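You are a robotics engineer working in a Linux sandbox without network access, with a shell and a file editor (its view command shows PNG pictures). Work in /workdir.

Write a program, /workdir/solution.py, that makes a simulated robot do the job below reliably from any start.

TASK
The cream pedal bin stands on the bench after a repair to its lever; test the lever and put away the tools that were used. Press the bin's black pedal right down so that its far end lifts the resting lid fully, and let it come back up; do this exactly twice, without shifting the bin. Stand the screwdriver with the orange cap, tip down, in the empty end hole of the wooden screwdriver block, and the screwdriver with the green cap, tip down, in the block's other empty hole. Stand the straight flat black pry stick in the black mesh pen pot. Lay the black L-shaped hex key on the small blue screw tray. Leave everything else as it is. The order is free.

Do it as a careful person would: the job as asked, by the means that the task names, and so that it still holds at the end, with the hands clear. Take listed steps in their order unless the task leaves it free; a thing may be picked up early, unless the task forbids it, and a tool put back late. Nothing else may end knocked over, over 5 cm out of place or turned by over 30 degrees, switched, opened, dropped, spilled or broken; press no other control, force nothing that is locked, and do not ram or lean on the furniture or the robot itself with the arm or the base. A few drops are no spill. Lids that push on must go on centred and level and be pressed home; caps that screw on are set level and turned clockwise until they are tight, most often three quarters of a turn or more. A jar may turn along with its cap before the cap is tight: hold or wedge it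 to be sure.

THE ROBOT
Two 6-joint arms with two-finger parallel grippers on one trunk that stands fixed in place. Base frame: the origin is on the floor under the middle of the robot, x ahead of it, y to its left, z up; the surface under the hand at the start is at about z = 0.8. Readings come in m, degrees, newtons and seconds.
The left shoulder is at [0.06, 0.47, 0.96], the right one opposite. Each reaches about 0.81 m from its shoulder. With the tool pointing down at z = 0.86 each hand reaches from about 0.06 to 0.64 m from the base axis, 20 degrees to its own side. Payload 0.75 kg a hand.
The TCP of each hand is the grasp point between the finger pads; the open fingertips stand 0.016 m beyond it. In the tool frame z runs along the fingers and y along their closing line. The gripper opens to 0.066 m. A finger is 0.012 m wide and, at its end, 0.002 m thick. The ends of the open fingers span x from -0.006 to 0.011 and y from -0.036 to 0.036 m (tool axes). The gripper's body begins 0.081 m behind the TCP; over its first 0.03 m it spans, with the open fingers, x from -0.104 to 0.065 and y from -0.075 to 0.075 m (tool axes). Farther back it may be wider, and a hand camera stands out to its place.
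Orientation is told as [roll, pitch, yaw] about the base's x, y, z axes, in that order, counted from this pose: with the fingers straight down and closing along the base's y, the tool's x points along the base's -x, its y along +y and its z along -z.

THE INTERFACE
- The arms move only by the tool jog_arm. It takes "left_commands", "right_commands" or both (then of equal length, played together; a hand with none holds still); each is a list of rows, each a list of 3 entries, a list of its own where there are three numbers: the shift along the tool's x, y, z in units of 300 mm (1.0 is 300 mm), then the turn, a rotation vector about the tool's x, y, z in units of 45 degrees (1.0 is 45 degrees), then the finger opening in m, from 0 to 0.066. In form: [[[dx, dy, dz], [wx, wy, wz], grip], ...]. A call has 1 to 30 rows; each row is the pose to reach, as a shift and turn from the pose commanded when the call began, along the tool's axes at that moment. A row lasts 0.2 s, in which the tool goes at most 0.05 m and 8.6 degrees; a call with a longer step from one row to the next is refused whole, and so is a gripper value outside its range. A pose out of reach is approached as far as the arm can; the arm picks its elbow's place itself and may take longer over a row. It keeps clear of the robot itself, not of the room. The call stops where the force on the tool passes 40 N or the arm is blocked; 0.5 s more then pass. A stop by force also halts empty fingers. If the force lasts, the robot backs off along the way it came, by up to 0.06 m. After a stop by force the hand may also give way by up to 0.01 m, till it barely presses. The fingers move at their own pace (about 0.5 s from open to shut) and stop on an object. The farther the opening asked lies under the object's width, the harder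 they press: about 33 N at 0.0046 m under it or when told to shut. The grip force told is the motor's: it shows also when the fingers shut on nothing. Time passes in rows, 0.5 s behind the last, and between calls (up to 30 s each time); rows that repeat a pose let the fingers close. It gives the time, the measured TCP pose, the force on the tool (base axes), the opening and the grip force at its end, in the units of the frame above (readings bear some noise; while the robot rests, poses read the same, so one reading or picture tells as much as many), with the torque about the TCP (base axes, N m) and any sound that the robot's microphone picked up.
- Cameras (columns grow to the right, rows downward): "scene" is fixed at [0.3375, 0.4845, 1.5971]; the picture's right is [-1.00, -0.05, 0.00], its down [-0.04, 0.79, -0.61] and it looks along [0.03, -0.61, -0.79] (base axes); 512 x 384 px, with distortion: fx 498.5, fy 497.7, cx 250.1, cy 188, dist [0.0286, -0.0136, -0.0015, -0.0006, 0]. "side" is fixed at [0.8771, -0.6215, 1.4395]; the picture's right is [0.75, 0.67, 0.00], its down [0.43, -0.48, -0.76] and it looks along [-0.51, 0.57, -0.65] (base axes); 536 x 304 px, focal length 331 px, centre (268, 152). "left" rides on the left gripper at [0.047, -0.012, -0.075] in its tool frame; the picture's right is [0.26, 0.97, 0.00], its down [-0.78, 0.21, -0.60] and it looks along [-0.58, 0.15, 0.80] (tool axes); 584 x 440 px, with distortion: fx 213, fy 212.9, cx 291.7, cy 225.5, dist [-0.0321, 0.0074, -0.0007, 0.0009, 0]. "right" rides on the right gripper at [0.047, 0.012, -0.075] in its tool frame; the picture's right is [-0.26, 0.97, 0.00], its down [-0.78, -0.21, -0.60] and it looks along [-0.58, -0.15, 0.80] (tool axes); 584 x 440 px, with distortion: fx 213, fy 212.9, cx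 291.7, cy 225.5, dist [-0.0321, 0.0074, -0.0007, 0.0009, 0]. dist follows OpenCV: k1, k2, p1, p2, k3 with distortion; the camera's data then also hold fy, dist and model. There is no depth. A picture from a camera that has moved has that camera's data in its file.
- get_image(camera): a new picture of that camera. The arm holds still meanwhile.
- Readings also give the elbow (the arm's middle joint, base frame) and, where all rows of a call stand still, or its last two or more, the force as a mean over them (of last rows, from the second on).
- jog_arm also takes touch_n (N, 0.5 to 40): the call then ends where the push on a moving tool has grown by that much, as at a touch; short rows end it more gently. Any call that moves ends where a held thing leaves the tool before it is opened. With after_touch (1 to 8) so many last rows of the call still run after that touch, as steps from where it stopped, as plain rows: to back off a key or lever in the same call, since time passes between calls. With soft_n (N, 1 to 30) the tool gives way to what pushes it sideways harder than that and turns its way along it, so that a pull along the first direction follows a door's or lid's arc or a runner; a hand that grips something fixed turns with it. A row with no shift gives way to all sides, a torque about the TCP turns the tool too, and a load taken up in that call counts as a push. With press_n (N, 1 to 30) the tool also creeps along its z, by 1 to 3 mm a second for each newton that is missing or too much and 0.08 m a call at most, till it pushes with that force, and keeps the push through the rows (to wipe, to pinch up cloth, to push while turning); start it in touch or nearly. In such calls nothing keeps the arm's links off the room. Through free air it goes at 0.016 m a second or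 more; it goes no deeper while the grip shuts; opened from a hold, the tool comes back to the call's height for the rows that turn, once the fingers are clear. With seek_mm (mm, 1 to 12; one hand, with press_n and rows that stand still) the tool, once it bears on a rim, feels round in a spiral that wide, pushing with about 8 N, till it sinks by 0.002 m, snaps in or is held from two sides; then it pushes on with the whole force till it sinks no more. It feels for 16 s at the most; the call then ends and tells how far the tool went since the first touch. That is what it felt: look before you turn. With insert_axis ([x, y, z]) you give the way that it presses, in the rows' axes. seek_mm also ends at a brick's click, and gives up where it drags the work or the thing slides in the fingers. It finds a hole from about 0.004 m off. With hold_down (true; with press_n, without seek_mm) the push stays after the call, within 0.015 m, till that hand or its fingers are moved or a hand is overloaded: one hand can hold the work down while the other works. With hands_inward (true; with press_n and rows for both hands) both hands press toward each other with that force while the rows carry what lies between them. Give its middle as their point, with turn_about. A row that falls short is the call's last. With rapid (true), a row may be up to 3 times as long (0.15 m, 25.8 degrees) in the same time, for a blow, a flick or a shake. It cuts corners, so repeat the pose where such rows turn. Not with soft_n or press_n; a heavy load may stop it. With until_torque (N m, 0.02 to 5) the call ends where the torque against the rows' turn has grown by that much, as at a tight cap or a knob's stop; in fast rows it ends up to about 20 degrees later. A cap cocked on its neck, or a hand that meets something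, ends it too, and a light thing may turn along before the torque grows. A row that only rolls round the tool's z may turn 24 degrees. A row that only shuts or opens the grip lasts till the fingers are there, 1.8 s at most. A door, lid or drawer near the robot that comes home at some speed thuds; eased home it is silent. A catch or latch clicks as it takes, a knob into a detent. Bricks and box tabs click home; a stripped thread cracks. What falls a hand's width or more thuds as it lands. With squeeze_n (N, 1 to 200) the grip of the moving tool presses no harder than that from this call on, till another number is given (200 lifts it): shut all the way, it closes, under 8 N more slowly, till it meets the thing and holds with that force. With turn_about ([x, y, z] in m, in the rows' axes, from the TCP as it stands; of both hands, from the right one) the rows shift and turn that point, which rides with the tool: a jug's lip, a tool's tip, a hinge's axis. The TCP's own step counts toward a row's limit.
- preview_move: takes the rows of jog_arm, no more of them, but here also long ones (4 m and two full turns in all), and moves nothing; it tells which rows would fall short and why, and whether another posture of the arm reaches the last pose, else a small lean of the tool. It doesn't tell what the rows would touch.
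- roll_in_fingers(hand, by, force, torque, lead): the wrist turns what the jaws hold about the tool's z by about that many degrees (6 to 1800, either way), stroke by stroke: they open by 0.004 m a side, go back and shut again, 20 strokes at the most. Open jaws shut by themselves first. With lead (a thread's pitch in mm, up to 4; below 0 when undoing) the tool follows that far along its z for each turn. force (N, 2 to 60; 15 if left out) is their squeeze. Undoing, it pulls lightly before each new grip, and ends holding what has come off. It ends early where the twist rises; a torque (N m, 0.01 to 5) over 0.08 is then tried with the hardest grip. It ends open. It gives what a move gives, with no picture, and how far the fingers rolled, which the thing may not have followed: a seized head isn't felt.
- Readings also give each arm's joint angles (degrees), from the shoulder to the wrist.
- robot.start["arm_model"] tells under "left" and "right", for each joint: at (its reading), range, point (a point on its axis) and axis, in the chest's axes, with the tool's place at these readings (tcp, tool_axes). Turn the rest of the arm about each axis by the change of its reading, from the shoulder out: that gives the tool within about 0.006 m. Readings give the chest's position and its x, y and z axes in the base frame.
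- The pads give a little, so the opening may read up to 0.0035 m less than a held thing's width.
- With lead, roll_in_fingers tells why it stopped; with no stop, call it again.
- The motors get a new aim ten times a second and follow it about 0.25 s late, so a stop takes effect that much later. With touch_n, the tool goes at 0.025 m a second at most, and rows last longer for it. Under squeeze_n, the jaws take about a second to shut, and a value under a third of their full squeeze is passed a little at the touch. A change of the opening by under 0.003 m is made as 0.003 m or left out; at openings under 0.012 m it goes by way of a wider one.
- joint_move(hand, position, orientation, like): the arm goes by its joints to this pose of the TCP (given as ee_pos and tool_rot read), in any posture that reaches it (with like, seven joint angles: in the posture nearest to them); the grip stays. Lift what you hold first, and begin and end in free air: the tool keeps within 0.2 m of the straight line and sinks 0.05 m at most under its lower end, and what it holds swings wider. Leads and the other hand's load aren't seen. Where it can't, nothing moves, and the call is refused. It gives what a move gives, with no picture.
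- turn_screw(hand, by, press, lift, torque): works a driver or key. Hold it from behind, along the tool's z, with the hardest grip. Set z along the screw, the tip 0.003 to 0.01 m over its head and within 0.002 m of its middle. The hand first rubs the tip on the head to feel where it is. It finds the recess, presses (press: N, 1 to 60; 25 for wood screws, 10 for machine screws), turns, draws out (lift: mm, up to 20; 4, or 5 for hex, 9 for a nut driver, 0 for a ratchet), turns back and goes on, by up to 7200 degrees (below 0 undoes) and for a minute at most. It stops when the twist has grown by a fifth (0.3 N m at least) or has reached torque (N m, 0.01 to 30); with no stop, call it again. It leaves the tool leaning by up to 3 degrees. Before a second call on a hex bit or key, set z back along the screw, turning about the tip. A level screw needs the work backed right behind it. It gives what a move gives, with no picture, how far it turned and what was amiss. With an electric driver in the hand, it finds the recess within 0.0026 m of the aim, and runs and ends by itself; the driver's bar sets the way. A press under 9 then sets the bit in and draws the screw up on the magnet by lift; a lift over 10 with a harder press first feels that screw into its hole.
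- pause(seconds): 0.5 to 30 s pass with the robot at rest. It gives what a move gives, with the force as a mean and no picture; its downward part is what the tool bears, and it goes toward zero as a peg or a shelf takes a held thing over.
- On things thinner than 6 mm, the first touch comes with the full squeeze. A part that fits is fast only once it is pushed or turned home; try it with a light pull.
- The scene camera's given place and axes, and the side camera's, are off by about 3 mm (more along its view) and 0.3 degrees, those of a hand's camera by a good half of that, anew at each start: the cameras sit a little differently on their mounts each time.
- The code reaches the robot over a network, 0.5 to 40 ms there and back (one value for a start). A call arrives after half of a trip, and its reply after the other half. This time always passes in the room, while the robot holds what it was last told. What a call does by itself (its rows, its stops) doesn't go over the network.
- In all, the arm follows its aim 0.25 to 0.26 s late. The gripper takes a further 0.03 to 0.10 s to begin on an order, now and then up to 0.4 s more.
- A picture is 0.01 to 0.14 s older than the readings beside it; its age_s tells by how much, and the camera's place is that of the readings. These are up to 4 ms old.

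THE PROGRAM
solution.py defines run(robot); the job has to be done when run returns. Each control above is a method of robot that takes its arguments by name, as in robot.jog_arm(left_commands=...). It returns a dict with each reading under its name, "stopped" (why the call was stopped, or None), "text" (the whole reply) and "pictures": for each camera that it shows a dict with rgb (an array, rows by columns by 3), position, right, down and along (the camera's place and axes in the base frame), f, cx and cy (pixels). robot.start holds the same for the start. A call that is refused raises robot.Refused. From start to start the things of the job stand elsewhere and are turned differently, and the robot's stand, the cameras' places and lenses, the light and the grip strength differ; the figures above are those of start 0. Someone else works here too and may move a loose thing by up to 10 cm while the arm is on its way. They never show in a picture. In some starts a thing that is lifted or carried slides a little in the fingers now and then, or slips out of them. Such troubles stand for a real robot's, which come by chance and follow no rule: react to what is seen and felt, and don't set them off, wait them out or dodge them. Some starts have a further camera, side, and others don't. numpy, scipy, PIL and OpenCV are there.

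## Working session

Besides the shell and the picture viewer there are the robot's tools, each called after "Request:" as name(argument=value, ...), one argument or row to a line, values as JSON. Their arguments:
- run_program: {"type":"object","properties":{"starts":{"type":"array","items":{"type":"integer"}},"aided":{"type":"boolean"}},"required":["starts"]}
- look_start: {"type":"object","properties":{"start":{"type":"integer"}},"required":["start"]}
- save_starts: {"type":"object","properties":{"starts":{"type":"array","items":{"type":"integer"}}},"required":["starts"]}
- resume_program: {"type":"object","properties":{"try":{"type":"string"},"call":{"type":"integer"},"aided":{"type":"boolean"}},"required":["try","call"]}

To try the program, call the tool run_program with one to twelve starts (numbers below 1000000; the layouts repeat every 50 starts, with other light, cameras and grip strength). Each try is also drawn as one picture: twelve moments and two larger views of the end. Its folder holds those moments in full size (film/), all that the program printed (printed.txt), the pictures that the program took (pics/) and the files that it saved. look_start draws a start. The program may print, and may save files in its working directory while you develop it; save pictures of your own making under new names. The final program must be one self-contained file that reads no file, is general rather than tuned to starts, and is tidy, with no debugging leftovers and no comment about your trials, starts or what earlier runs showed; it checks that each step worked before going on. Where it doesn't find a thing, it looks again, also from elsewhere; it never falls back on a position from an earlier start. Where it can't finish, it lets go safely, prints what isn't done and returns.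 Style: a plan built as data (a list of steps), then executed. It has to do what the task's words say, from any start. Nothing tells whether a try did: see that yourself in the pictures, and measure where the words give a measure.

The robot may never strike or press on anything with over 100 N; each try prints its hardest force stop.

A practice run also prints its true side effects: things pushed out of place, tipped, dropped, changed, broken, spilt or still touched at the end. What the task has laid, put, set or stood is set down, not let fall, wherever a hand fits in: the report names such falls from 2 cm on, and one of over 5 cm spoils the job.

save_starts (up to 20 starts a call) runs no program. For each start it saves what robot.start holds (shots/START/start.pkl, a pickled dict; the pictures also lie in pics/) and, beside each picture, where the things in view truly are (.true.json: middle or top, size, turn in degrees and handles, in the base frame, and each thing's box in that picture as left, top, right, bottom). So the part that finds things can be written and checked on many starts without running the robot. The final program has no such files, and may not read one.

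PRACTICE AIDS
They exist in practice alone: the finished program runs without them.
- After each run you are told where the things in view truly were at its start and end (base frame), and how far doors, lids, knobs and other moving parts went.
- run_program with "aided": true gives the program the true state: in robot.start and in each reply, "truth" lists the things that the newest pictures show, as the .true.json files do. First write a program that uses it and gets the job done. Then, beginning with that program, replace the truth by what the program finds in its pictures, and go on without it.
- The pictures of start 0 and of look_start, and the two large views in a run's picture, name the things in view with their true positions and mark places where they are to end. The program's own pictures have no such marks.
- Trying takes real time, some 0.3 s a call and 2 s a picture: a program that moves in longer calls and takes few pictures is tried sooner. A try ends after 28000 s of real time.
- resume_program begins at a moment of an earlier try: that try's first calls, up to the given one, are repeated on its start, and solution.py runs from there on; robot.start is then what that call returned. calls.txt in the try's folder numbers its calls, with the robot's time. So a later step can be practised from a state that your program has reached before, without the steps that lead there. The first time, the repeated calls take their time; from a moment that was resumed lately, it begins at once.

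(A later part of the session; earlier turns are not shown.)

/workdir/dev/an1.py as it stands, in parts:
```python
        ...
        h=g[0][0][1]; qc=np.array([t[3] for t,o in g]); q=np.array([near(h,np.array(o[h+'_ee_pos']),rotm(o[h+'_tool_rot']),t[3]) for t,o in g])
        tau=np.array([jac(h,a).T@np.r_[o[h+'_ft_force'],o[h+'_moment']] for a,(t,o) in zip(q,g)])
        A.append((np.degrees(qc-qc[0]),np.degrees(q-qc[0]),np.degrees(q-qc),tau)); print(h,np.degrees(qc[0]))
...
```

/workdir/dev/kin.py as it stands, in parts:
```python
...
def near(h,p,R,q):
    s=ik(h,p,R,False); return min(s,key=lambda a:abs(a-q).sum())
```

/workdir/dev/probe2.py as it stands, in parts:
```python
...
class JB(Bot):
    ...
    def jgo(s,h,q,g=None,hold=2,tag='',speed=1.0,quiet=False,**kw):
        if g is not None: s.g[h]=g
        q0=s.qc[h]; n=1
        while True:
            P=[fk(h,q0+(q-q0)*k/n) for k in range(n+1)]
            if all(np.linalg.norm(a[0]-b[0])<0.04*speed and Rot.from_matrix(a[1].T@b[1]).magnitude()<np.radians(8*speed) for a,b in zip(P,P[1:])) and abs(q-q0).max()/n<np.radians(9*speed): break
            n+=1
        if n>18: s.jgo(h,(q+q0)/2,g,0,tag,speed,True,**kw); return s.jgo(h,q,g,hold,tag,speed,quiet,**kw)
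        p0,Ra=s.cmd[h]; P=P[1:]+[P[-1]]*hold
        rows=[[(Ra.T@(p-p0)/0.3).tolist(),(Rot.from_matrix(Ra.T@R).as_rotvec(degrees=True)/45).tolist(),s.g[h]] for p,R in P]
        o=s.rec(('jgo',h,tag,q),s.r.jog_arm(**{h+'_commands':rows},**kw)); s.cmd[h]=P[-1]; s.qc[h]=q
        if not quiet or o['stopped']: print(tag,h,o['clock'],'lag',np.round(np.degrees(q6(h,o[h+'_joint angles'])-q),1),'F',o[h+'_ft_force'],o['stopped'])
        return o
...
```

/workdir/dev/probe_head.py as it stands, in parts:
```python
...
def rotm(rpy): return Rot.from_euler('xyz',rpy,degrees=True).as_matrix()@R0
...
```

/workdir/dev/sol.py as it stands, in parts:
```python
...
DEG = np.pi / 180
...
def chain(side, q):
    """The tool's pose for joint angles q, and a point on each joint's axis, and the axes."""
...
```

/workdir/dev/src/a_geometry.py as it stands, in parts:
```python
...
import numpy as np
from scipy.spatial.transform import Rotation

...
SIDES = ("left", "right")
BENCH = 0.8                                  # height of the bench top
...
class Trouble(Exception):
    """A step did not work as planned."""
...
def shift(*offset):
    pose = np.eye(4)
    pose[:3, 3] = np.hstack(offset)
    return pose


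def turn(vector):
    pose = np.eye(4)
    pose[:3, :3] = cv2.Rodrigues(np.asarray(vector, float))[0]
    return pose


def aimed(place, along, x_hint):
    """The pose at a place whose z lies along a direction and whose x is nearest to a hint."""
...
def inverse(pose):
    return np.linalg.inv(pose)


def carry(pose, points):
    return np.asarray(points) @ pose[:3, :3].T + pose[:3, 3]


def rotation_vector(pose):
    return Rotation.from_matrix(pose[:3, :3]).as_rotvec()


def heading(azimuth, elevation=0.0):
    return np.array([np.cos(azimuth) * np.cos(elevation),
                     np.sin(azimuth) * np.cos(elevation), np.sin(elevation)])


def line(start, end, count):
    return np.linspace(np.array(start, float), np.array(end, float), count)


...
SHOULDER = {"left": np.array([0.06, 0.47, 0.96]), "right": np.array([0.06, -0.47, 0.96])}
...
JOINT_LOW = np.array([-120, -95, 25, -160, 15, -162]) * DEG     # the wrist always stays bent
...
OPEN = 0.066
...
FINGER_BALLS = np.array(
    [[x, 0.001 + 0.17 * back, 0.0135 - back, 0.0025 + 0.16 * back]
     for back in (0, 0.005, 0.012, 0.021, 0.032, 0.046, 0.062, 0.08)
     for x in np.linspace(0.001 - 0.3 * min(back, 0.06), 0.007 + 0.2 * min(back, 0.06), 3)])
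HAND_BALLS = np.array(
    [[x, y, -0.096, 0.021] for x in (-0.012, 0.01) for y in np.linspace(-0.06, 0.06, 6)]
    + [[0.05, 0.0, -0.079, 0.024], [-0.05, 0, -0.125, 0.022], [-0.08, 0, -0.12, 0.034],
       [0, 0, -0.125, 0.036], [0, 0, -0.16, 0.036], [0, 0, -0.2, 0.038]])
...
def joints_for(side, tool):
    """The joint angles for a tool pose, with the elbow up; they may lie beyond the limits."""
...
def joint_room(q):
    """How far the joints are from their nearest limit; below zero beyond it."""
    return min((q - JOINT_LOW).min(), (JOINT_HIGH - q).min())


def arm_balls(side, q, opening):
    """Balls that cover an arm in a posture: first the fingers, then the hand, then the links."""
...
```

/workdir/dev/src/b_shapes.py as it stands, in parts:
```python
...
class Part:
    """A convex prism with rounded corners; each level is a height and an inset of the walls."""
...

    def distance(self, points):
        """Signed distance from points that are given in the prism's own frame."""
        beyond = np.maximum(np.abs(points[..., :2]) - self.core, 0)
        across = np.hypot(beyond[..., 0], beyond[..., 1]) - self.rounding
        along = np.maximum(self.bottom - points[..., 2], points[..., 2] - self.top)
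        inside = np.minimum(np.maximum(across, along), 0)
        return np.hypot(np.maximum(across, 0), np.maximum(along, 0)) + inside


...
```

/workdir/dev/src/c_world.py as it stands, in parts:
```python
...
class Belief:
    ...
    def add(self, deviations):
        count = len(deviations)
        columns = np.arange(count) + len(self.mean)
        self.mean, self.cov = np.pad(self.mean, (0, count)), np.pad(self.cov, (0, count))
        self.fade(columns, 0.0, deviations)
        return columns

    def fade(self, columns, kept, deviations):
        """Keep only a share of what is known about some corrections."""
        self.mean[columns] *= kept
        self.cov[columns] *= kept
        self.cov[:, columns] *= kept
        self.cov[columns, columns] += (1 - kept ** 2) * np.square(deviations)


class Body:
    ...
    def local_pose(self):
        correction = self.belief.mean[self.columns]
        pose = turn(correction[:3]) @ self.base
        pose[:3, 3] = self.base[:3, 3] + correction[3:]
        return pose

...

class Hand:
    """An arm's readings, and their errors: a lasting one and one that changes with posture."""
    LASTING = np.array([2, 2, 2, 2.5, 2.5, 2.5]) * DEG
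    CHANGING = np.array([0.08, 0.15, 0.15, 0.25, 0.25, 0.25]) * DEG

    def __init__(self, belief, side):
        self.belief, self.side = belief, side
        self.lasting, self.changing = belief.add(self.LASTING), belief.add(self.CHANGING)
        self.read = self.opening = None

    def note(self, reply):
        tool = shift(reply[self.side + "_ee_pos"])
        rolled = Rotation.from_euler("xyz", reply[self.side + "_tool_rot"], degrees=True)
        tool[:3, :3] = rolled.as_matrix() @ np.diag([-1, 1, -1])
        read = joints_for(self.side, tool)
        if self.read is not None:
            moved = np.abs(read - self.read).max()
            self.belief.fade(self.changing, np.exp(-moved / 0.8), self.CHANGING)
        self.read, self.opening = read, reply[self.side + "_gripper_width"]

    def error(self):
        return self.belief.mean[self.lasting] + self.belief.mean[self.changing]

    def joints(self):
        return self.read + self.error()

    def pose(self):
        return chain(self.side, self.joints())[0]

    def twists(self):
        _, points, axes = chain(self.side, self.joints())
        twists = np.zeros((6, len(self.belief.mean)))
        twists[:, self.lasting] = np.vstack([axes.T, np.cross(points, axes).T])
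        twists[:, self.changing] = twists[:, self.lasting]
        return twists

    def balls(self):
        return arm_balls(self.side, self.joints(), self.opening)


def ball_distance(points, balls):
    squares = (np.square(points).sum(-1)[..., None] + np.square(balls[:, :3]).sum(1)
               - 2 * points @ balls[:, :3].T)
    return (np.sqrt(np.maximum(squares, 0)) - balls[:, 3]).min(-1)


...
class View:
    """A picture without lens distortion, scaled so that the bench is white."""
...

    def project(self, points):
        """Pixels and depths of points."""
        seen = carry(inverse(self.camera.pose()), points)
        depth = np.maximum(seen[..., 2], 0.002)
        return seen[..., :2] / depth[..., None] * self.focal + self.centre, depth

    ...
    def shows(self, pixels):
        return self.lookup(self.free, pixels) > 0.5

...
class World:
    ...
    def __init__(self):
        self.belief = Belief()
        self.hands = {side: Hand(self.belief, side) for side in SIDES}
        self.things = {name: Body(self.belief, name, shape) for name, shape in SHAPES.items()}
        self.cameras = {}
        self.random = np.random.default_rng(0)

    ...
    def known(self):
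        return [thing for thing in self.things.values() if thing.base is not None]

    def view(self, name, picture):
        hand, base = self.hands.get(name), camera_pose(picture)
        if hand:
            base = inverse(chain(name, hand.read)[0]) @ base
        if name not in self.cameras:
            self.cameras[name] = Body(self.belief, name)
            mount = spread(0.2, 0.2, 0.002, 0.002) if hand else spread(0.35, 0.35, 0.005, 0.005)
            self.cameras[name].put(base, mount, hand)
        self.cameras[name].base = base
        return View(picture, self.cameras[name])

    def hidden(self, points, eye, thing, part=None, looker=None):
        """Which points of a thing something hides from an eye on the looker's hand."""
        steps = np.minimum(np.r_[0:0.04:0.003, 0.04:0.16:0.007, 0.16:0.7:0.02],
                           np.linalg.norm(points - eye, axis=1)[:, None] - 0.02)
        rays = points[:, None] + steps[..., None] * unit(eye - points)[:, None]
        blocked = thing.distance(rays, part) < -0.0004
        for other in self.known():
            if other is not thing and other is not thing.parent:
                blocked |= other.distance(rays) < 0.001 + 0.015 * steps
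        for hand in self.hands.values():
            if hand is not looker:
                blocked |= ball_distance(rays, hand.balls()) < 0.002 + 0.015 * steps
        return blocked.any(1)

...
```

```bash
cat /tmp/bash_jobs.1000/c63bd3efa35a/stdout | grep -v "^   left" | cut -c1-210; cd /workdir; cat > dev/lag.py <<'E'
from dbg import *
from kin import q6, near; from probe_head import rotm
for run in('runs/005_start0','runs/005_start100','runs/006_start0'):
    L=pickle.load(open(run+'/log.pkl','rb')); prev={}; rows=[]
    for tag,o in L:
        if tag[0]!='jgo': continue
        h,q=tag[1],tag[3]; m=near(h,np.array(o[h+'_ee_pos']),rotm(o[h+'_tool_rot']),q)
        if h in prev:
            t,P,A=chain(h,m); rows.append((*((m-prev[h])/DEG),*((m-q)/DEG),np.linalg.norm((t[:3,3]-0.1*t[:3,2]-P[0])[:2]),h=='left'))
        prev[h]=m
    R=np.array(rows); np.set_printoptions(precision=2); print(run)
    for j in range(6):
        for s in(1,-1):
            k=R[:,j]*s>1; x=np.polyfit(R[k,12],R[k,6+j],1); print('  joint',j,'dir',s,'n',k.sum(),'at .3/.55',np.polyval(x,[.3,.55]),'mad %.2f'%np.median(abs(np.polyval(x,R[k,12])-R[k,6+j])),end='\n' if s<0 else '')
E
python dev/lag.py
```

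```text
runs/005_start0  1 n 332 chi sum 169 wob [ 0.03  0.06  0.06  0.07  0.08  0.08]
   right [-0.6  1.2 -1.7 -0.3  3.  -0.2] [ 0. -0.  0.  0. -0. -0.] [ 0.  0.  0.  0.  0. -0.] [ 0.  0.] [ 1.7  1.  -2.5]
runs/005_start0  0 n 331 chi sum 113 wob [ 0.01  0.03  0.03  0.04  0.04  0.07]
   right [-0.5  0.3 -0.5 -0.2  2.9  0.4] [ 0. -0. -0.  0. -0. -0.] [ 0.  0.  0.  0.  0. -0.] [-0.  0.] [ 1.8  1.  -2.5]
   scre[-7.8 -5.4  0.7] bloc[-4.7 -5.8 -0.9] blue[-5.  -5.8  0.4] yell[-5.4 -5.8  0.5] oran[-4.  -3.3 -0.3] gree[-5.2 -3.7 -0.3] pen [-2.4 -3.2  0.1] bin[-3.3 -5.3  0.2] pry [-1.3 -3.3 -0.3] hex [-6.7 -3.1 -0.1
runs/005_start0 g 1 n 332 chi sum 161 wob [ 0.03  0.04  0.04  0.06  0.07  0.09]
   right [-0.6  2.  -2.4 -0.3  3.  -0.3] [ 0.  -0.6  0.7  0.  -0.3 -0.2] [ 0.  0.  0.  0.  0. -0.] [ 0.  0.] [ 1.9  1.  -2.6]
runs/005_start0 g 0 n 331 chi sum 115 wob [ 0.01  0.02  0.02  0.03  0.03  0.07]
   right [-0.5  0.3 -0.2 -0.2  2.9  0.4] [ 0.  -0.  -0.2  0.  -0.  -0.1] [ 0.  0.  0.  0.  0. -0.] [-0.  0.] [ 1.8  1.  -2.5]
   scre[-7.8 -5.3  0.7] bloc[-4.7 -5.7 -0.9] blue[-5.  -5.7  0.4] yell[-5.3 -5.8  0.4] oran[-4.  -3.2 -0.3] gree[-5.2 -3.7 -0.3] pen [-2.4 -3.2  0.1] bin[-3.3 -5.3  0.2] pry [-1.3 -3.3 -0.3] hex [-6.7 -3.  -0. 
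runs/005_start0 b 1 n 331 chi sum 112 wob [ 0.01  0.03  0.02  0.05  0.03  0.04]
   right [ 0.   0.2 -0.1 -0.2  2.6  0.3] [ 0. -0. -0.  0.  0. -0.] [ 8.4  1.   1.7  0.   0.  -0. ] [ 0.  0.] [ 1.7  1.  -1.9]
runs/005_start0 b 0 n 331 chi sum 108 wob [ 0.01  0.03  0.02  0.05  0.03  0.04]
   right [-0.3  0.2 -0.1 -0.2  2.7  0.3] [ 0. -0. -0.  0.  0. -0.] [ 4.1  2.1  2.2  0.   0.  -0. ] [ 0.  0.] [ 1.7  1.  -1.8]
   scre[-4.2 -2.6  0.8] bloc[-2.  -2.3 -0.9] blue[-2.2 -2.3  0.4] yell[-2.4 -2.3  0.4] oran[-1.8 -0.6 -0.3] gree[-2.5 -1.  -0.2] pen [-0.8 -0.8  0.1] bin[-1.5 -2.1  0.2] pry [ 0.7 -0.8 -0.3] hex [-3.7 -0.7  0.1
runs/005_start0 l 1 n 332 chi sum 144 wob [ 0.02  0.04  0.03  0.06  0.07  0.05]
   right [-0.6  0.2 -0.3 -0.3  2.7 -0.2] [ 0. -0.  0.  0.  0. -0.] [ 0.  -0.   0.   1.3  5.1 -1. ] [ 0.  0.] [ 1.6  0.9 -0.4]
runs/005_start0 l 0 n 331 chi sum 108 wob [ 0.01  0.02  0.02  0.04  0.04  0.05]
   right [-0.5  0.1 -0.  -0.2  2.7  0.3] [ 0. -0. -0.  0.  0. -0.] [ 0.   0.   0.   1.9  1.7 -1.1] [ 0.  0.] [ 1.6  1.  -0.5]
   scre[-6.6 -4.4  0.8] bloc[-3.6 -4.7 -0.9] blue[-3.8 -4.7  0.4] yell[-4.1 -4.7  0.4] oran[-3.1 -2.2 -0.2] gree[-4.2 -2.7 -0.3] pen [-1.5 -2.1  0.1] bin[-2.4 -4.2  0.2] pry [-0.4 -2.3 -0.3] hex [-5.6 -2.2 -0. 
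runs/005_start0 t 1 n 331 chi sum 154 wob [ 0.02  0.05  0.06  0.07  0.06  0.08]
   right [-0.4  0.4 -1.8 -0.7  3.  -0.1] [ 0. -0.  0. -0. -0.  0.] [ 0.  0.  0.  0.  0. -0.] [-0.2  0.9] [ 1.9  1.1 -2.6]
runs/005_start0 t 0 n 331 chi sum 113 wob [ 0.01  0.03  0.03  0.03  0.04  0.07]
   right [-0.4  0.1 -0.5 -0.3  2.9  0.3] [ 0. -0. -0.  0. -0. -0.] [ 0.  0.  0.  0.  0. -0.] [-0.1  0.2] [ 1.8  1.  -2.5]
   scre[-7.4 -5.1  0.7] bloc[-4.7 -5.3 -0.9] blue[-5.  -5.3  0.5] yell[-5.2 -5.3  0.5] oran[-4.2 -3.1 -0.3] gree[-5.2 -3.5 -0.3] pen [-2.9 -3.1  0.1] bin[-3.6 -4.9  0.2] pry [-1.6 -3.2 -0.3] hex [-6.5 -3.  -0.1
runs/005_start0 gblt 1 n 332 chi sum 110 wob [ 0.01  0.02  0.02  0.03  0.03  0.04]
   right [ 0.   0.  -0.1 -0.4  2.7  0.3] [ 0.  -0.1  0.1  0.1  0.1 -0.1] [ 6.8  0.3  0.9  1.3  1.2 -1. ] [-0.1  0.3] [ 1.6  1.  -0.5]
runs/005_start0 gblt 0 n 332 chi sum 107 wob [ 0.01  0.03  0.02  0.03  0.03  0.04]
   right [-0.3  0.1 -0.  -0.3  2.7  0.3] [ 0.  -0.1 -0.   0.1  0.1 -0.1] [ 3.4  1.1  1.4  1.6  1.  -0.9] [-0.   0.2] [ 1.7  1.  -0.4]
   scre[-3.5 -2.4  0.8] bloc[-1.6 -1.9 -0.9] blue[-1.7 -1.9  0.4] yell[-1.8 -2.   0.4] oran[-1.5 -0.4 -0.2] gree[-2.1 -0.8 -0.2] pen [-0.8 -0.6  0.1] bin[-1.3 -1.7  0.2] pry [ 0.9 -0.6 -0.3] hex [-3.2 -0.7  0.1
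runs/005_start0
  joint 0 dir 1 n 29 at .3/.55 [ 0.5  -0.25] mad 0.15  joint 0 dir -1 n 34 at .3/.55 [-0.14  0.16] mad 0.09
  joint 1 dir 1 n 26 at .3/.55 [-0.38 -0.32] mad 0.14  joint 1 dir -1 n 28 at .3/.55 [0.92 1.89] mad 0.12
  joint 2 dir 1 n 34 at .3/.55 [-0.3  -0.42] mad 0.26  joint 2 dir -1 n 31 at .3/.55 [ 0.38 -0.01] mad 0.21
  joint 3 dir 1 n 41 at .3/.55 [ 0.12 -0.19] mad 0.17  joint 3 dir -1 n 28 at .3/.55 [-0.05  0.06] mad 0.22
  joint 4 dir 1 n 29 at .3/.55 [-0.36 -0.  ] mad 0.17  joint 4 dir -1 n 38 at .3/.55 [0.15 0.32] mad 0.17
  joint 5 dir 1 n 34 at .3/.55 [ 0.43 -0.3 ] mad 0.23  joint 5 dir -1 n 40 at .3/.55 [-0.08  0.29] mad 0.20
runs/005_start100
  joint 0 dir 1 n 32 at .3/.55 [ 0.31 -0.21] mad 0.07  joint 0 dir -1 n 36 at .3/.55 [-0.16  0.22] mad 0.11
  joint 1 dir 1 n 26 at .3/.55 [-0.71 -0.34] mad 0.17  joint 1 dir -1 n 30 at .3/.55 [0.77 1.74] mad 0.17
  joint 2 dir 1 n 35 at .3/.55 [-0.17 -0.26] mad 0.21  joint 2 dir -1 n 32 at .3/.55 [0.61 0.08] mad 0.24
  joint 3 dir 1 n 40 at .3/.55 [ 0.01 -0.13] mad 0.16  joint 3 dir -1 n 28 at .3/.55 [-0.41  0.16] mad 0.17
  joint 4 dir 1 n 32 at .3/.55 [-0.4 -0. ] mad 0.14  joint 4 dir -1 n 39 at .3/.55 [0.1  0.29] mad 0.15
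  joint 5 dir 1 n 33 at .3/.55 [ 0.37 -0.29] mad 0.22  joint 5 dir -1 n 39 at .3/.55 [-0.06  0.24] mad 0.23
runs/006_start0
  joint 0 dir 1 n 11 at .3/.55 [ 0.35 -0.19] mad 0.12  joint 0 dir -1 n 5 at .3/.55 [0.09 0.23] mad 0.04
  joint 1 dir 1 n 6 at .3/.55 [-0.68 -0.51] mad 0.22  joint 1 dir -1 n 9 at .3/.55 [0.9  1.86] mad 0.05
  joint 2 dir 1 n 10 at .3/.55 [-0.23 -0.56] mad 0.14  joint 2 dir -1 n 6 at .3/.55 [0.61 0.64] mad 0.16
  joint 3 dir 1 n 4 at .3/.55 [-0.81 -0.21] mad 0.10  joint 3 dir -1 n 5 at .3/.55 [-0.83  0.13] mad 0.32
  joint 4 dir 1 n 6 at .3/.55 [-0.43 -0.34] mad 0.18  joint 4 dir -1 n 10 at .3/.55 [0.11 0.41] mad 0.05
  joint 5 dir 1 n 11 at .3/.55 [ 0.24 -0.35] mad 0.10  joint 5 dir -1 n 11 at .3/.55 [ 0.45 -0.06] mad 0.17
```

```bash
grep -A2 " b 1" /tmp/bash_jobs.1000/c63bd3efa35a/stdout | cut -c1-210; cd /workdir; sed -i 's/^for ext in.*/for ext in sys.argv[2:]:/; s/for pin in(1,0): go(.runs.005_start0.,ext,pin)/for pin in(1,): go(sys.argv[1],ext,pin)/; s/0.003 if .b. in ext/0.008 if "b" in ext/' dev/rep4.py; export OMP_NUM_THREADS=1 OPENBLAS_NUM_THREADS=1; python dev/rep4.py runs/005_start100 b & python dev/rep4.py runs/006_start0 b; wait
```

```text
runs/005_start0 b 1 n 331 chi sum 112 wob [ 0.01  0.03  0.02  0.05  0.03  0.04]
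   left [-0.8 -0.1  0.5  2.7 -0.9 -2.3] [ 0.  0.  0.  0.  0.  0.] [-1.9 -0.9  0.2  0.  -0.  -0. ] [ 0. -0.] [-1.7 -0.2 -0.4]
   right [ 0.   0.2 -0.1 -0.2  2.6  0.3] [ 0. -0. -0.  0.  0. -0.] [ 8.4  1.   1.7  0.   0.  -0. ] [ 0.  0.] [ 1.7  1.  -1.9]
runs/006_start0 b 1 n 146 chi sum 54 wob [ 0.01  0.03  0.02  0.05  0.05  0.04]
   left [-0.7  0.3  0.2  2.8 -0.9 -2.2] [ 0.  0. -0.  0.  0. -0.] [-2.2 -0.6  4.2  0.  -0.   0. ] [ 0. -0.] [-0.2 -0.9  0.1]
   right [ 0.1 -0.  -0.  -0.3  2.7  0.3] [ 0.  0.  0.  0.  0. -0.] [ 8.8  1.3  0.4  0.   0.  -0. ] [ 0.  0.] [ 1.5  0.7 -1.9]
runs/005_start100 b 1 n 320 chi sum 85 wob [ 0.01  0.02  0.02  0.04  0.03  0.03]
   left [-0.8 -0.   0.4  2.7 -1.  -2.4] [ 0.  0.  0.  0.  0.  0.] [-1.7 -2.3  0.8  0.   0.   0. ] [ 0. -0.] [-1.1  0.7  0.6]
   right [ 0.1  0.1  0.1 -0.3  2.6  0.2] [ 0.  0. -0.  0. -0. -0.] [ 9.3  1.   1.7  0.   0.   0. ] [ 0.  0.] [ 0.3 -2.3  1.5]
```

```bash
cd /workdir/dev/src; python - <<'E'
s=open('c_world.py').read()
def rep(a,b):
    global s
    assert a in s,a; s=s.replace(a,b)
a=s.index('class Hand:'); b=s.index('def ball_distance')
s=s[:a]+'''class Hand:
    """An arm's readings and their errors: of its stand, and of its joints, lasting or not."""
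    STAND = np.full(3, 0.007)
    LASTING = np.array([1.5, 1.5, 1.5, 2.5, 2.5, 2.5]) * DEG
    CHANGING = np.array([0.05, 0.08, 0.08, 0.15, 0.15, 0.15]) * DEG

    def __init__(self, belief, side):
        self.belief, self.side = belief, side
        self.stand, self.lasting, self.changing = map(
            belief.add, (self.STAND, self.LASTING, self.CHANGING))
        self.read = self.opening = None

    def note(self, reply):
        tool = shift(reply[self.side + "_ee_pos"])
        rolled = Rotation.from_euler("xyz", reply[self.side + "_tool_rot"], degrees=True)
        tool[:3, :3] = rolled.as_matrix() @ np.diag([-1, 1, -1])
        read = joints_for(self.side, tool)
        if self.read is not None:
            moved = np.abs(read - self.read).max()
            self.belief.fade(self.changing, np.exp(-moved / 0.8), self.CHANGING)
        self.read, self.opening = read, reply[self.side + "_gripper_width"]

    def error(self):
        return self.belief.mean[self.lasting] + self.belief.mean[self.changing]

    def pose(self, read=None):
        """Where the tool truly is at given readings, or at the present ones."""
        joints = (self.read if read is None else read) + self.error()
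        return shift(self.belief.mean[self.stand]) @ chain(self.side, joints)[0]

    def posture(self, tool):
        """The readings at which the tool truly has a pose."""
        return joints_for(self.side, shift(-self.belief.mean[self.stand]) @ tool) - self.error()

    def twists(self):
        _, points, axes = chain(self.side, self.read + self.error())
        twists = np.zeros((6, len(self.belief.mean)))
        twists[3:, self.stand] = np.eye(3)
        twists[:, self.lasting] = np.vstack([axes.T, np.cross(points, axes).T])
        twists[:, self.changing] = twists[:, self.lasting]
        return twists

    def balls(self, read=None, opening=None):
        joints = (self.read if read is None else read) + self.error()
        balls = arm_balls(self.side, joints, self.opening if opening is None else opening)
        return balls + [*self.belief.mean[self.stand], 0]


'''+s[b:]
rep('''        self.cameras[name].base = base
        return View(picture, self.cameras[name])''','''        self.cameras[name].base = base
        view = View(picture, self.cameras[name])
        self.first_views.setdefault(name, view)
        return view''')
rep('self.cameras = {}','self.cameras, self.first_views = {}, {}')
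rep('''    def project(self, points):
        """Pixels and depths of points."""
        seen = carry(inverse(self.camera.pose()), points)''','''    def project(self, points, pose=None):
        """Pixels and depths of points, for the camera as it stands or at another pose."""
        seen = carry(inverse(self.camera.pose() if pose is None else pose), points)''')
open('c_world.py','w').write(s)
s=open('b_shapes.py').read()
rep('''    def distance(self, points):''','''    def balls(self):
        """Balls that cover a slim part."""
        count = int((self.top - self.bottom) / 0.01) + 2
        radius = self.rounding + self.core.max()
        axis = line((self.bottom + radius) * Z, (self.top - radius) * Z, count)
        return np.column_stack([carry(self.at, axis), np.full(count, radius)])

    def distance(self, points):''')
open('b_shapes.py','w').write(s)
E
cat > d_motion.py <<'E'

# ---------------------------------------------------------------- planning and moving

PLATFORM = Part(None, 0.42, 1.22, [0.5, 0.85], 0.01, shift(-0.035, 0, 0))
TURRETS = np.array([[*SHOULDER[side] - down * Z, 0.08] for side in SIDES for down in (0, 0.07)])
FINGERS = slice(0, 2 * len(FINGER_BALLS))
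PALM = slice(FINGERS.stop, FINGERS.stop + len(HAND_BALLS))
LINKS = slice(PALM.stop, None)


def other_side(side):
    return SIDES[1 - SIDES.index(side)]


def between(start, end, share):
    """The pose a share of the way along the straight line between two poses."""
    pose = turn(share * rotation_vector(end @ inverse(start))) @ start
    pose[:3, 3] = start[:3, 3] + share * (end - start)[:3, 3]
    return pose


class Planner:
    """Finds postures and ways for one arm that keep it clear of everything else."""

    def __init__(self, world, side):
        self.world, self.hand = world, world.hands[side]

    def room(self, postures, opening, load=None, ignore=(), floor=None):
        """The least distance to spare, beyond the margins, in each of several postures.

        A load is a thing and its pose in the tool frame.  Fingers and load may touch the bench
        unless a floor is given, above which they have to stay.
        """
        balls = np.array([self.hand.balls(q, opening) for q in postures])
        own = balls[:, LINKS] - [0, 0, 0, 0.022]
        margins = np.zeros(balls.shape[1])
        margins[FINGERS], margins[PALM], margins[LINKS] = 0.001, 0.008, 0.015
        slim = margins < 0.002
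        if load:
            held = np.vstack([part.balls() for part in load[0].shape.parts])
            carried = [np.column_stack([carry(self.hand.pose(q) @ load[1], held[:, :3]), held[:, 3]])
                       for q in postures]
            balls = np.concatenate([balls, carried], 1)
            margins, slim = np.pad(margins, (0, len(held))), np.pad(slim, (0, len(held)), "maximum")
        points = balls[..., :3]
        gaps = [points[..., 2] - (floor or BENCH) + (slim if floor is None else 0),
                PLATFORM.distance(carry(inverse(PLATFORM.at), points)) - 0.01,
                ball_distance(points, self.world.hands[other_side(self.hand.side)].balls()) - 0.02]
        for thing in self.world.known():
            if thing not in ignore and thing.parent is not self.hand and thing is not (load or [0])[0]:
                gaps.append(thing.distance(points))
        room = (np.min(gaps, 0) - balls[..., 3] - margins).min(1)
        palms = balls[:, :PALM.stop - 3]
        selves = [(ball_distance(palm[:, :3], np.vstack([links[1:], TURRETS])) - palm[:, 3]).min()
                  for palm, links in zip(palms, own)]
        return np.minimum(room, 3 * np.array(selves))

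    def strain(self, posture):
        """A cost for postures near the joints' limits or near full stretch."""
        return (np.square(np.maximum(0, 1 - joint_room(posture) / (20 * DEG)))
                + np.square(np.maximum(0, 1 - (posture[2] - JOINT_LOW[2]) / (35 * DEG))))

    def route(self, goal, opening, load):
        """Postures that lead from the present one to a goal through free air."""
        def room(postures):
            return self.room(postures, opening, load, floor=BENCH + 0.035)

        def is_clear(a, b):
            postures = line(a, b, int(np.abs(a - b).max() / (2.5 * DEG)) + 2)
            places = np.array([self.hand.pose(q)[:3, 3] for q in postures])
            leeway = spare - 0.002 + 0.15 * np.linalg.norm(places[:, None] - end_places, axis=2)
            return (room(postures) >= np.minimum(0.025, leeway.min(1))).all()

        ends = [self.hand.read, goal]
        spare, end_places = room(ends), np.array([self.hand.pose(q)[:3, 3] for q in ends])
        nodes = ends + [self.hand.posture(shift(offset) @ self.hand.pose(q))
                        for q in ends for back in (0, 0.08) for up in (0.05, 0.14)
                        for offset in [up * Z - back * heading(q[0])]]
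        random = self.world.random
        for share in random.uniform(0, 1, 60):
            nodes.append(ends[0] + share * (goal - ends[0])
                         + random.normal([0, -15, 0, 0, 0, 0], [20, 15, 15, 15, 15, 15]) * DEG)
        nodes = np.array(ends + [q for q in nodes[2:] if joint_room(q) > 0])
        nodes = nodes[np.r_[True, True, room(nodes[2:]) > np.minimum(0.025, spare.min() + 0.005)]]
        costs = np.linalg.norm((nodes[:, None] - nodes) * [3, 3, 2, 1, 1, 0.5], axis=2) + 0.2
        checked = set()
        while True:
            previous = dijkstra(costs, indices=1, return_predecessors=True)[1]
            if previous[0] < 0:
                raise Trouble("there is no free way for the arm")
            way = [0]
            while way[-1] != 1:
                way.append(previous[way[-1]])
            for a, b in zip(way, way[1:]):
                if (a, b) not in checked and not is_clear(nodes[a], nodes[b]):
                    costs[a, b] = costs[b, a] = 0
                    break
                checked.add((a, b))
            else:
                return nodes[way[1:]]

    def viewpoints(self, thing, points, across=None, distances=(0.2, 0.28, 0.36)):
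        """Postures from which the hand's camera sees points on or near a thing, the best first.

        With across, the line of sight should be square to that direction.
        """
        view, middle = self.world.first_views[self.hand.side], points.mean(0)
        mount, rated = view.camera.local_pose(), []
        for distance, elevation, azimuth, roll in itertools.product(
                distances, (80, 60, 42, 25), range(0, 360, 20), range(0, 360, 45)):
            sight = -heading(azimuth * DEG, elevation * DEG)
            tool = (aimed(middle - distance * sight, sight, Z) @ turn(Z * roll * DEG)
                    @ turn(Y * 9 * DEG) @ shift(-mount[:3, 3]))
            posture = self.hand.posture(tool)
            if joint_room(posture) > 0:
                framed = view.shows(view.project(points, tool @ mount)[0])
                cost = (2 * distance + 0.3 * self.strain(posture)
                        + 0.05 * np.abs(posture - self.hand.read).sum())
                if across is not None:
                    cost += 1.5 * (sight @ across) ** 2 + 0.7 * sight[2] ** 2
                rated.append((cost - 3 * framed.mean(), cost, posture, framed, carry(tool, mount[:3, 3])))
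        good = []
        for _, cost, posture, framed, eye in sorted(rated, key=lambda entry: entry[0])[:400]:
            if len(good) < 30 and self.room([posture], OPEN, floor=BENCH + 0.035)[0] > 0.02:
                seen = framed & ~self.world.hidden(points, eye, thing, False, self.hand)
                good.append((cost - 3 * seen.mean(), posture, eye))
        chosen = []
        for _, posture, eye in sorted(good, key=lambda entry: entry[0]):
            if all(np.linalg.norm(eye - other) > 0.09 for _, other in chosen):
                chosen.append((posture, eye))
        return [posture for posture, _ in chosen]


class Arm:
    """Moves one arm.  Its joints are soft and trail their command by their friction."""

    def __init__(self, robot, world, side):
        self.robot, self.world, self.side = robot, world, side
        self.hand, self.planner = world.hands[side], Planner(world, side)
        self.sent, self.grip, self.force = self.hand.read, OPEN, np.zeros(3)

    def load(self):
        for thing in self.world.known():
            if thing.parent is self.hand:
                return thing, thing.local_pose()
        return None

    def play(self, postures, speed=1.0, rest=0):
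        """Command a run of postures; speed 1 is about 0.2 m a second."""
        poses = []
        for a, b in zip([self.sent, *postures], postures):
            fine = [chain(self.side, q)[0] for q in line(a, b, 9)]
            rate = max(max(np.linalg.norm((q - p)[:3, 3]) / 0.04,
                           np.linalg.norm(rotation_vector(inverse(p) @ q)) / (7.5 * DEG))
                       for p, q in zip(fine, fine[1:]))
            count = int(max(8 * rate, np.abs(a - b).max() / (9 * DEG)) / speed) + 1
            poses += list(line(a, b, count + 1)[1:])
        poses += [poses[-1]] * rest
        for first in range(0, len(poses), 30):
            origin = inverse(chain(self.side, self.sent)[0])
            steps = [origin @ chain(self.side, q)[0] for q in poses[first:first + 30]]
            rows = [[(step[:3, 3] / 0.3).tolist(), (rotation_vector(step) / (45 * DEG)).tolist(),
                     float(self.grip)] for step in steps]
            reply = self.robot.jog_arm(**{self.side + "_commands": rows})
            self.world.note(reply)
            self.sent = poses[first + len(rows) - 1]
            self.force = np.array(reply[self.side + "_ft_force"])
            if reply["stopped"]:
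                self.sent = self.hand.read
                raise Trouble(f"the {self.side} arm stopped: {reply['stopped']}")

    def set_grip(self, opening):
        self.grip = opening
        self.play([self.sent], rest=4)

    def lag_toward(self, posture):
        """How far the joints will trail their command on the way to a posture."""
        reach = np.linalg.norm((carry(self.hand.pose(), -0.1 * Z) - SHOULDER[self.side])[:2])
        onward = np.array([-0.13, -0.3, -0.2, -0.08, -0.1, -0.15]) * DEG
        back = np.array([0.13, max(0.5, 3.6 * reach - 0.35), 0.15, 0.08, 0.15, 0.15]) * DEG
        lag, change = self.hand.read - self.sent, posture - self.hand.read
        return np.select([change > 0.04 * DEG, change < -0.04 * DEG],
                         [np.minimum(lag, onward), np.maximum(lag, back)], lag)

    def travel(self, posture):
        """Go to a posture by a planned way."""
        if np.abs(posture - self.hand.read).max() < 0.01:
            return
        way = list(self.planner.route(posture, max(self.grip, self.hand.opening), self.load()))
        last = ([self.hand.read] + way)[-2]
        rising = posture[1] < last[1]
        way[-1] = posture - np.array([0, 1.0 if rising else -0.4, 0, 0, 0, 0]) * DEG
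        brake = way[-1] + (last - way[-1]) * min(0.5, 3 * DEG / np.abs(last - way[-1]).max())
        self.play(way[:-1] + [brake, (brake + 2 * way[-1]) / 3, way[-1]], rest=2)
        if np.abs(posture - self.hand.read).max() > 5 * DEG:
            self.sent = self.hand.read
            raise Trouble(f"the {self.side} arm fell short")

    def glide(self, tool, speed=0.3):
        """Go straight to a true pose of the tool."""
        start = self.hand.pose()
        count = int(np.linalg.norm((tool - start)[:3, 3]) / 0.02) + 1
        postures = [self.hand.posture(between(start, tool, (k + 1) / count)) for k in range(count)]
        if min(joint_room(q) for q in postures) < -6 * DEG:
            raise Trouble(f"the {self.side} arm can't reach there")
        lag = self.lag_toward(postures[-1])
        if np.linalg.norm((tool - start)[:3, 3]) > 0.005:
            postures.insert(0, self.hand.read)
        self.play([q - lag for q in postures], speed)

    def settle(self, tool, point=np.zeros(3), within=0.001):
        """Correct until a point that rides with the tool is where it should be, seen from above."""
        for _ in range(8):
            miss = carry(tool, point) - carry(self.hand.pose(), point)
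            if np.linalg.norm(miss[:2]) < within and miss[2] > -0.003:
                return
            self.glide(shift(0, 0, -max(miss[2], 0)) @ tool)

    def lower(self, tool, point, beyond, step=0.002):
        """Sink in small steps toward a pose, and at most a little beyond it, until something
        bears the hand.  Gives the height of a point of the tool over its goal, and whether it
        is borne."""
        heights = [(carry(self.hand.pose(), point) - carry(tool, point))[2]]
        for _ in range(int((heights[0] + beyond) / step * 1.5) + 6):
            self.glide(shift(0, 0, heights[-1] - step) @ tool)
            heights.append((carry(self.hand.pose(), point) - carry(tool, point))[2])
            print("      low", np.round((carry(self.hand.pose(), point) - carry(tool, point)) * 1000, 1), self.force, "lag %.1f" % (1000 * (chain(self.side, self.hand.read)[0] - chain(self.side, self.sent)[0])[2, 3]))  # DEBUG
            if len(heights) > 3 and heights[-4] - heights[-1] < 0.8 * step:
                self.play([self.eased(1.5 * step)])
                return heights[-1], True
            if heights[-1] < -beyond:
                break
        return heights[-1], False

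    def eased(self, height):
        """The present command, raised by a height."""
        return joints_for(self.side, shift(0, 0, height) @ chain(self.side, self.sent)[0])

    def park(self):
        place = SHOULDER[self.side] + [0.2, 0, 0.14]
        self.travel(self.hand.posture(aimed(place, -Z, -X)))

E
sed -i 's/^from scipy.spatial.transform import Rotation/from scipy.sparse.csgraph import dijkstra\nfrom scipy.spatial.transform import Rotation/' a_geometry.py
python - <<'E'
s=open('c_world.py').read()
a='''    def hidden(self, points, eye, thing, part=None, looker=None):
        """Which points of a thing something hides from an eye on the looker's hand."""'''
assert a in s
s=s.replace(a,'''    def hidden(self, points, eye, thing, part, looker):
        """Which points on a part of a thing something hides from an eye on the looker's hand."""''')
s=s.replace('blocked = thing.distance(rays, part) < -0.0004','blocked = thing.distance(rays, part) < (-0.0004 if part else -1)')
open('c_world.py','w').write(s)
E
```

```text
(no output)
```

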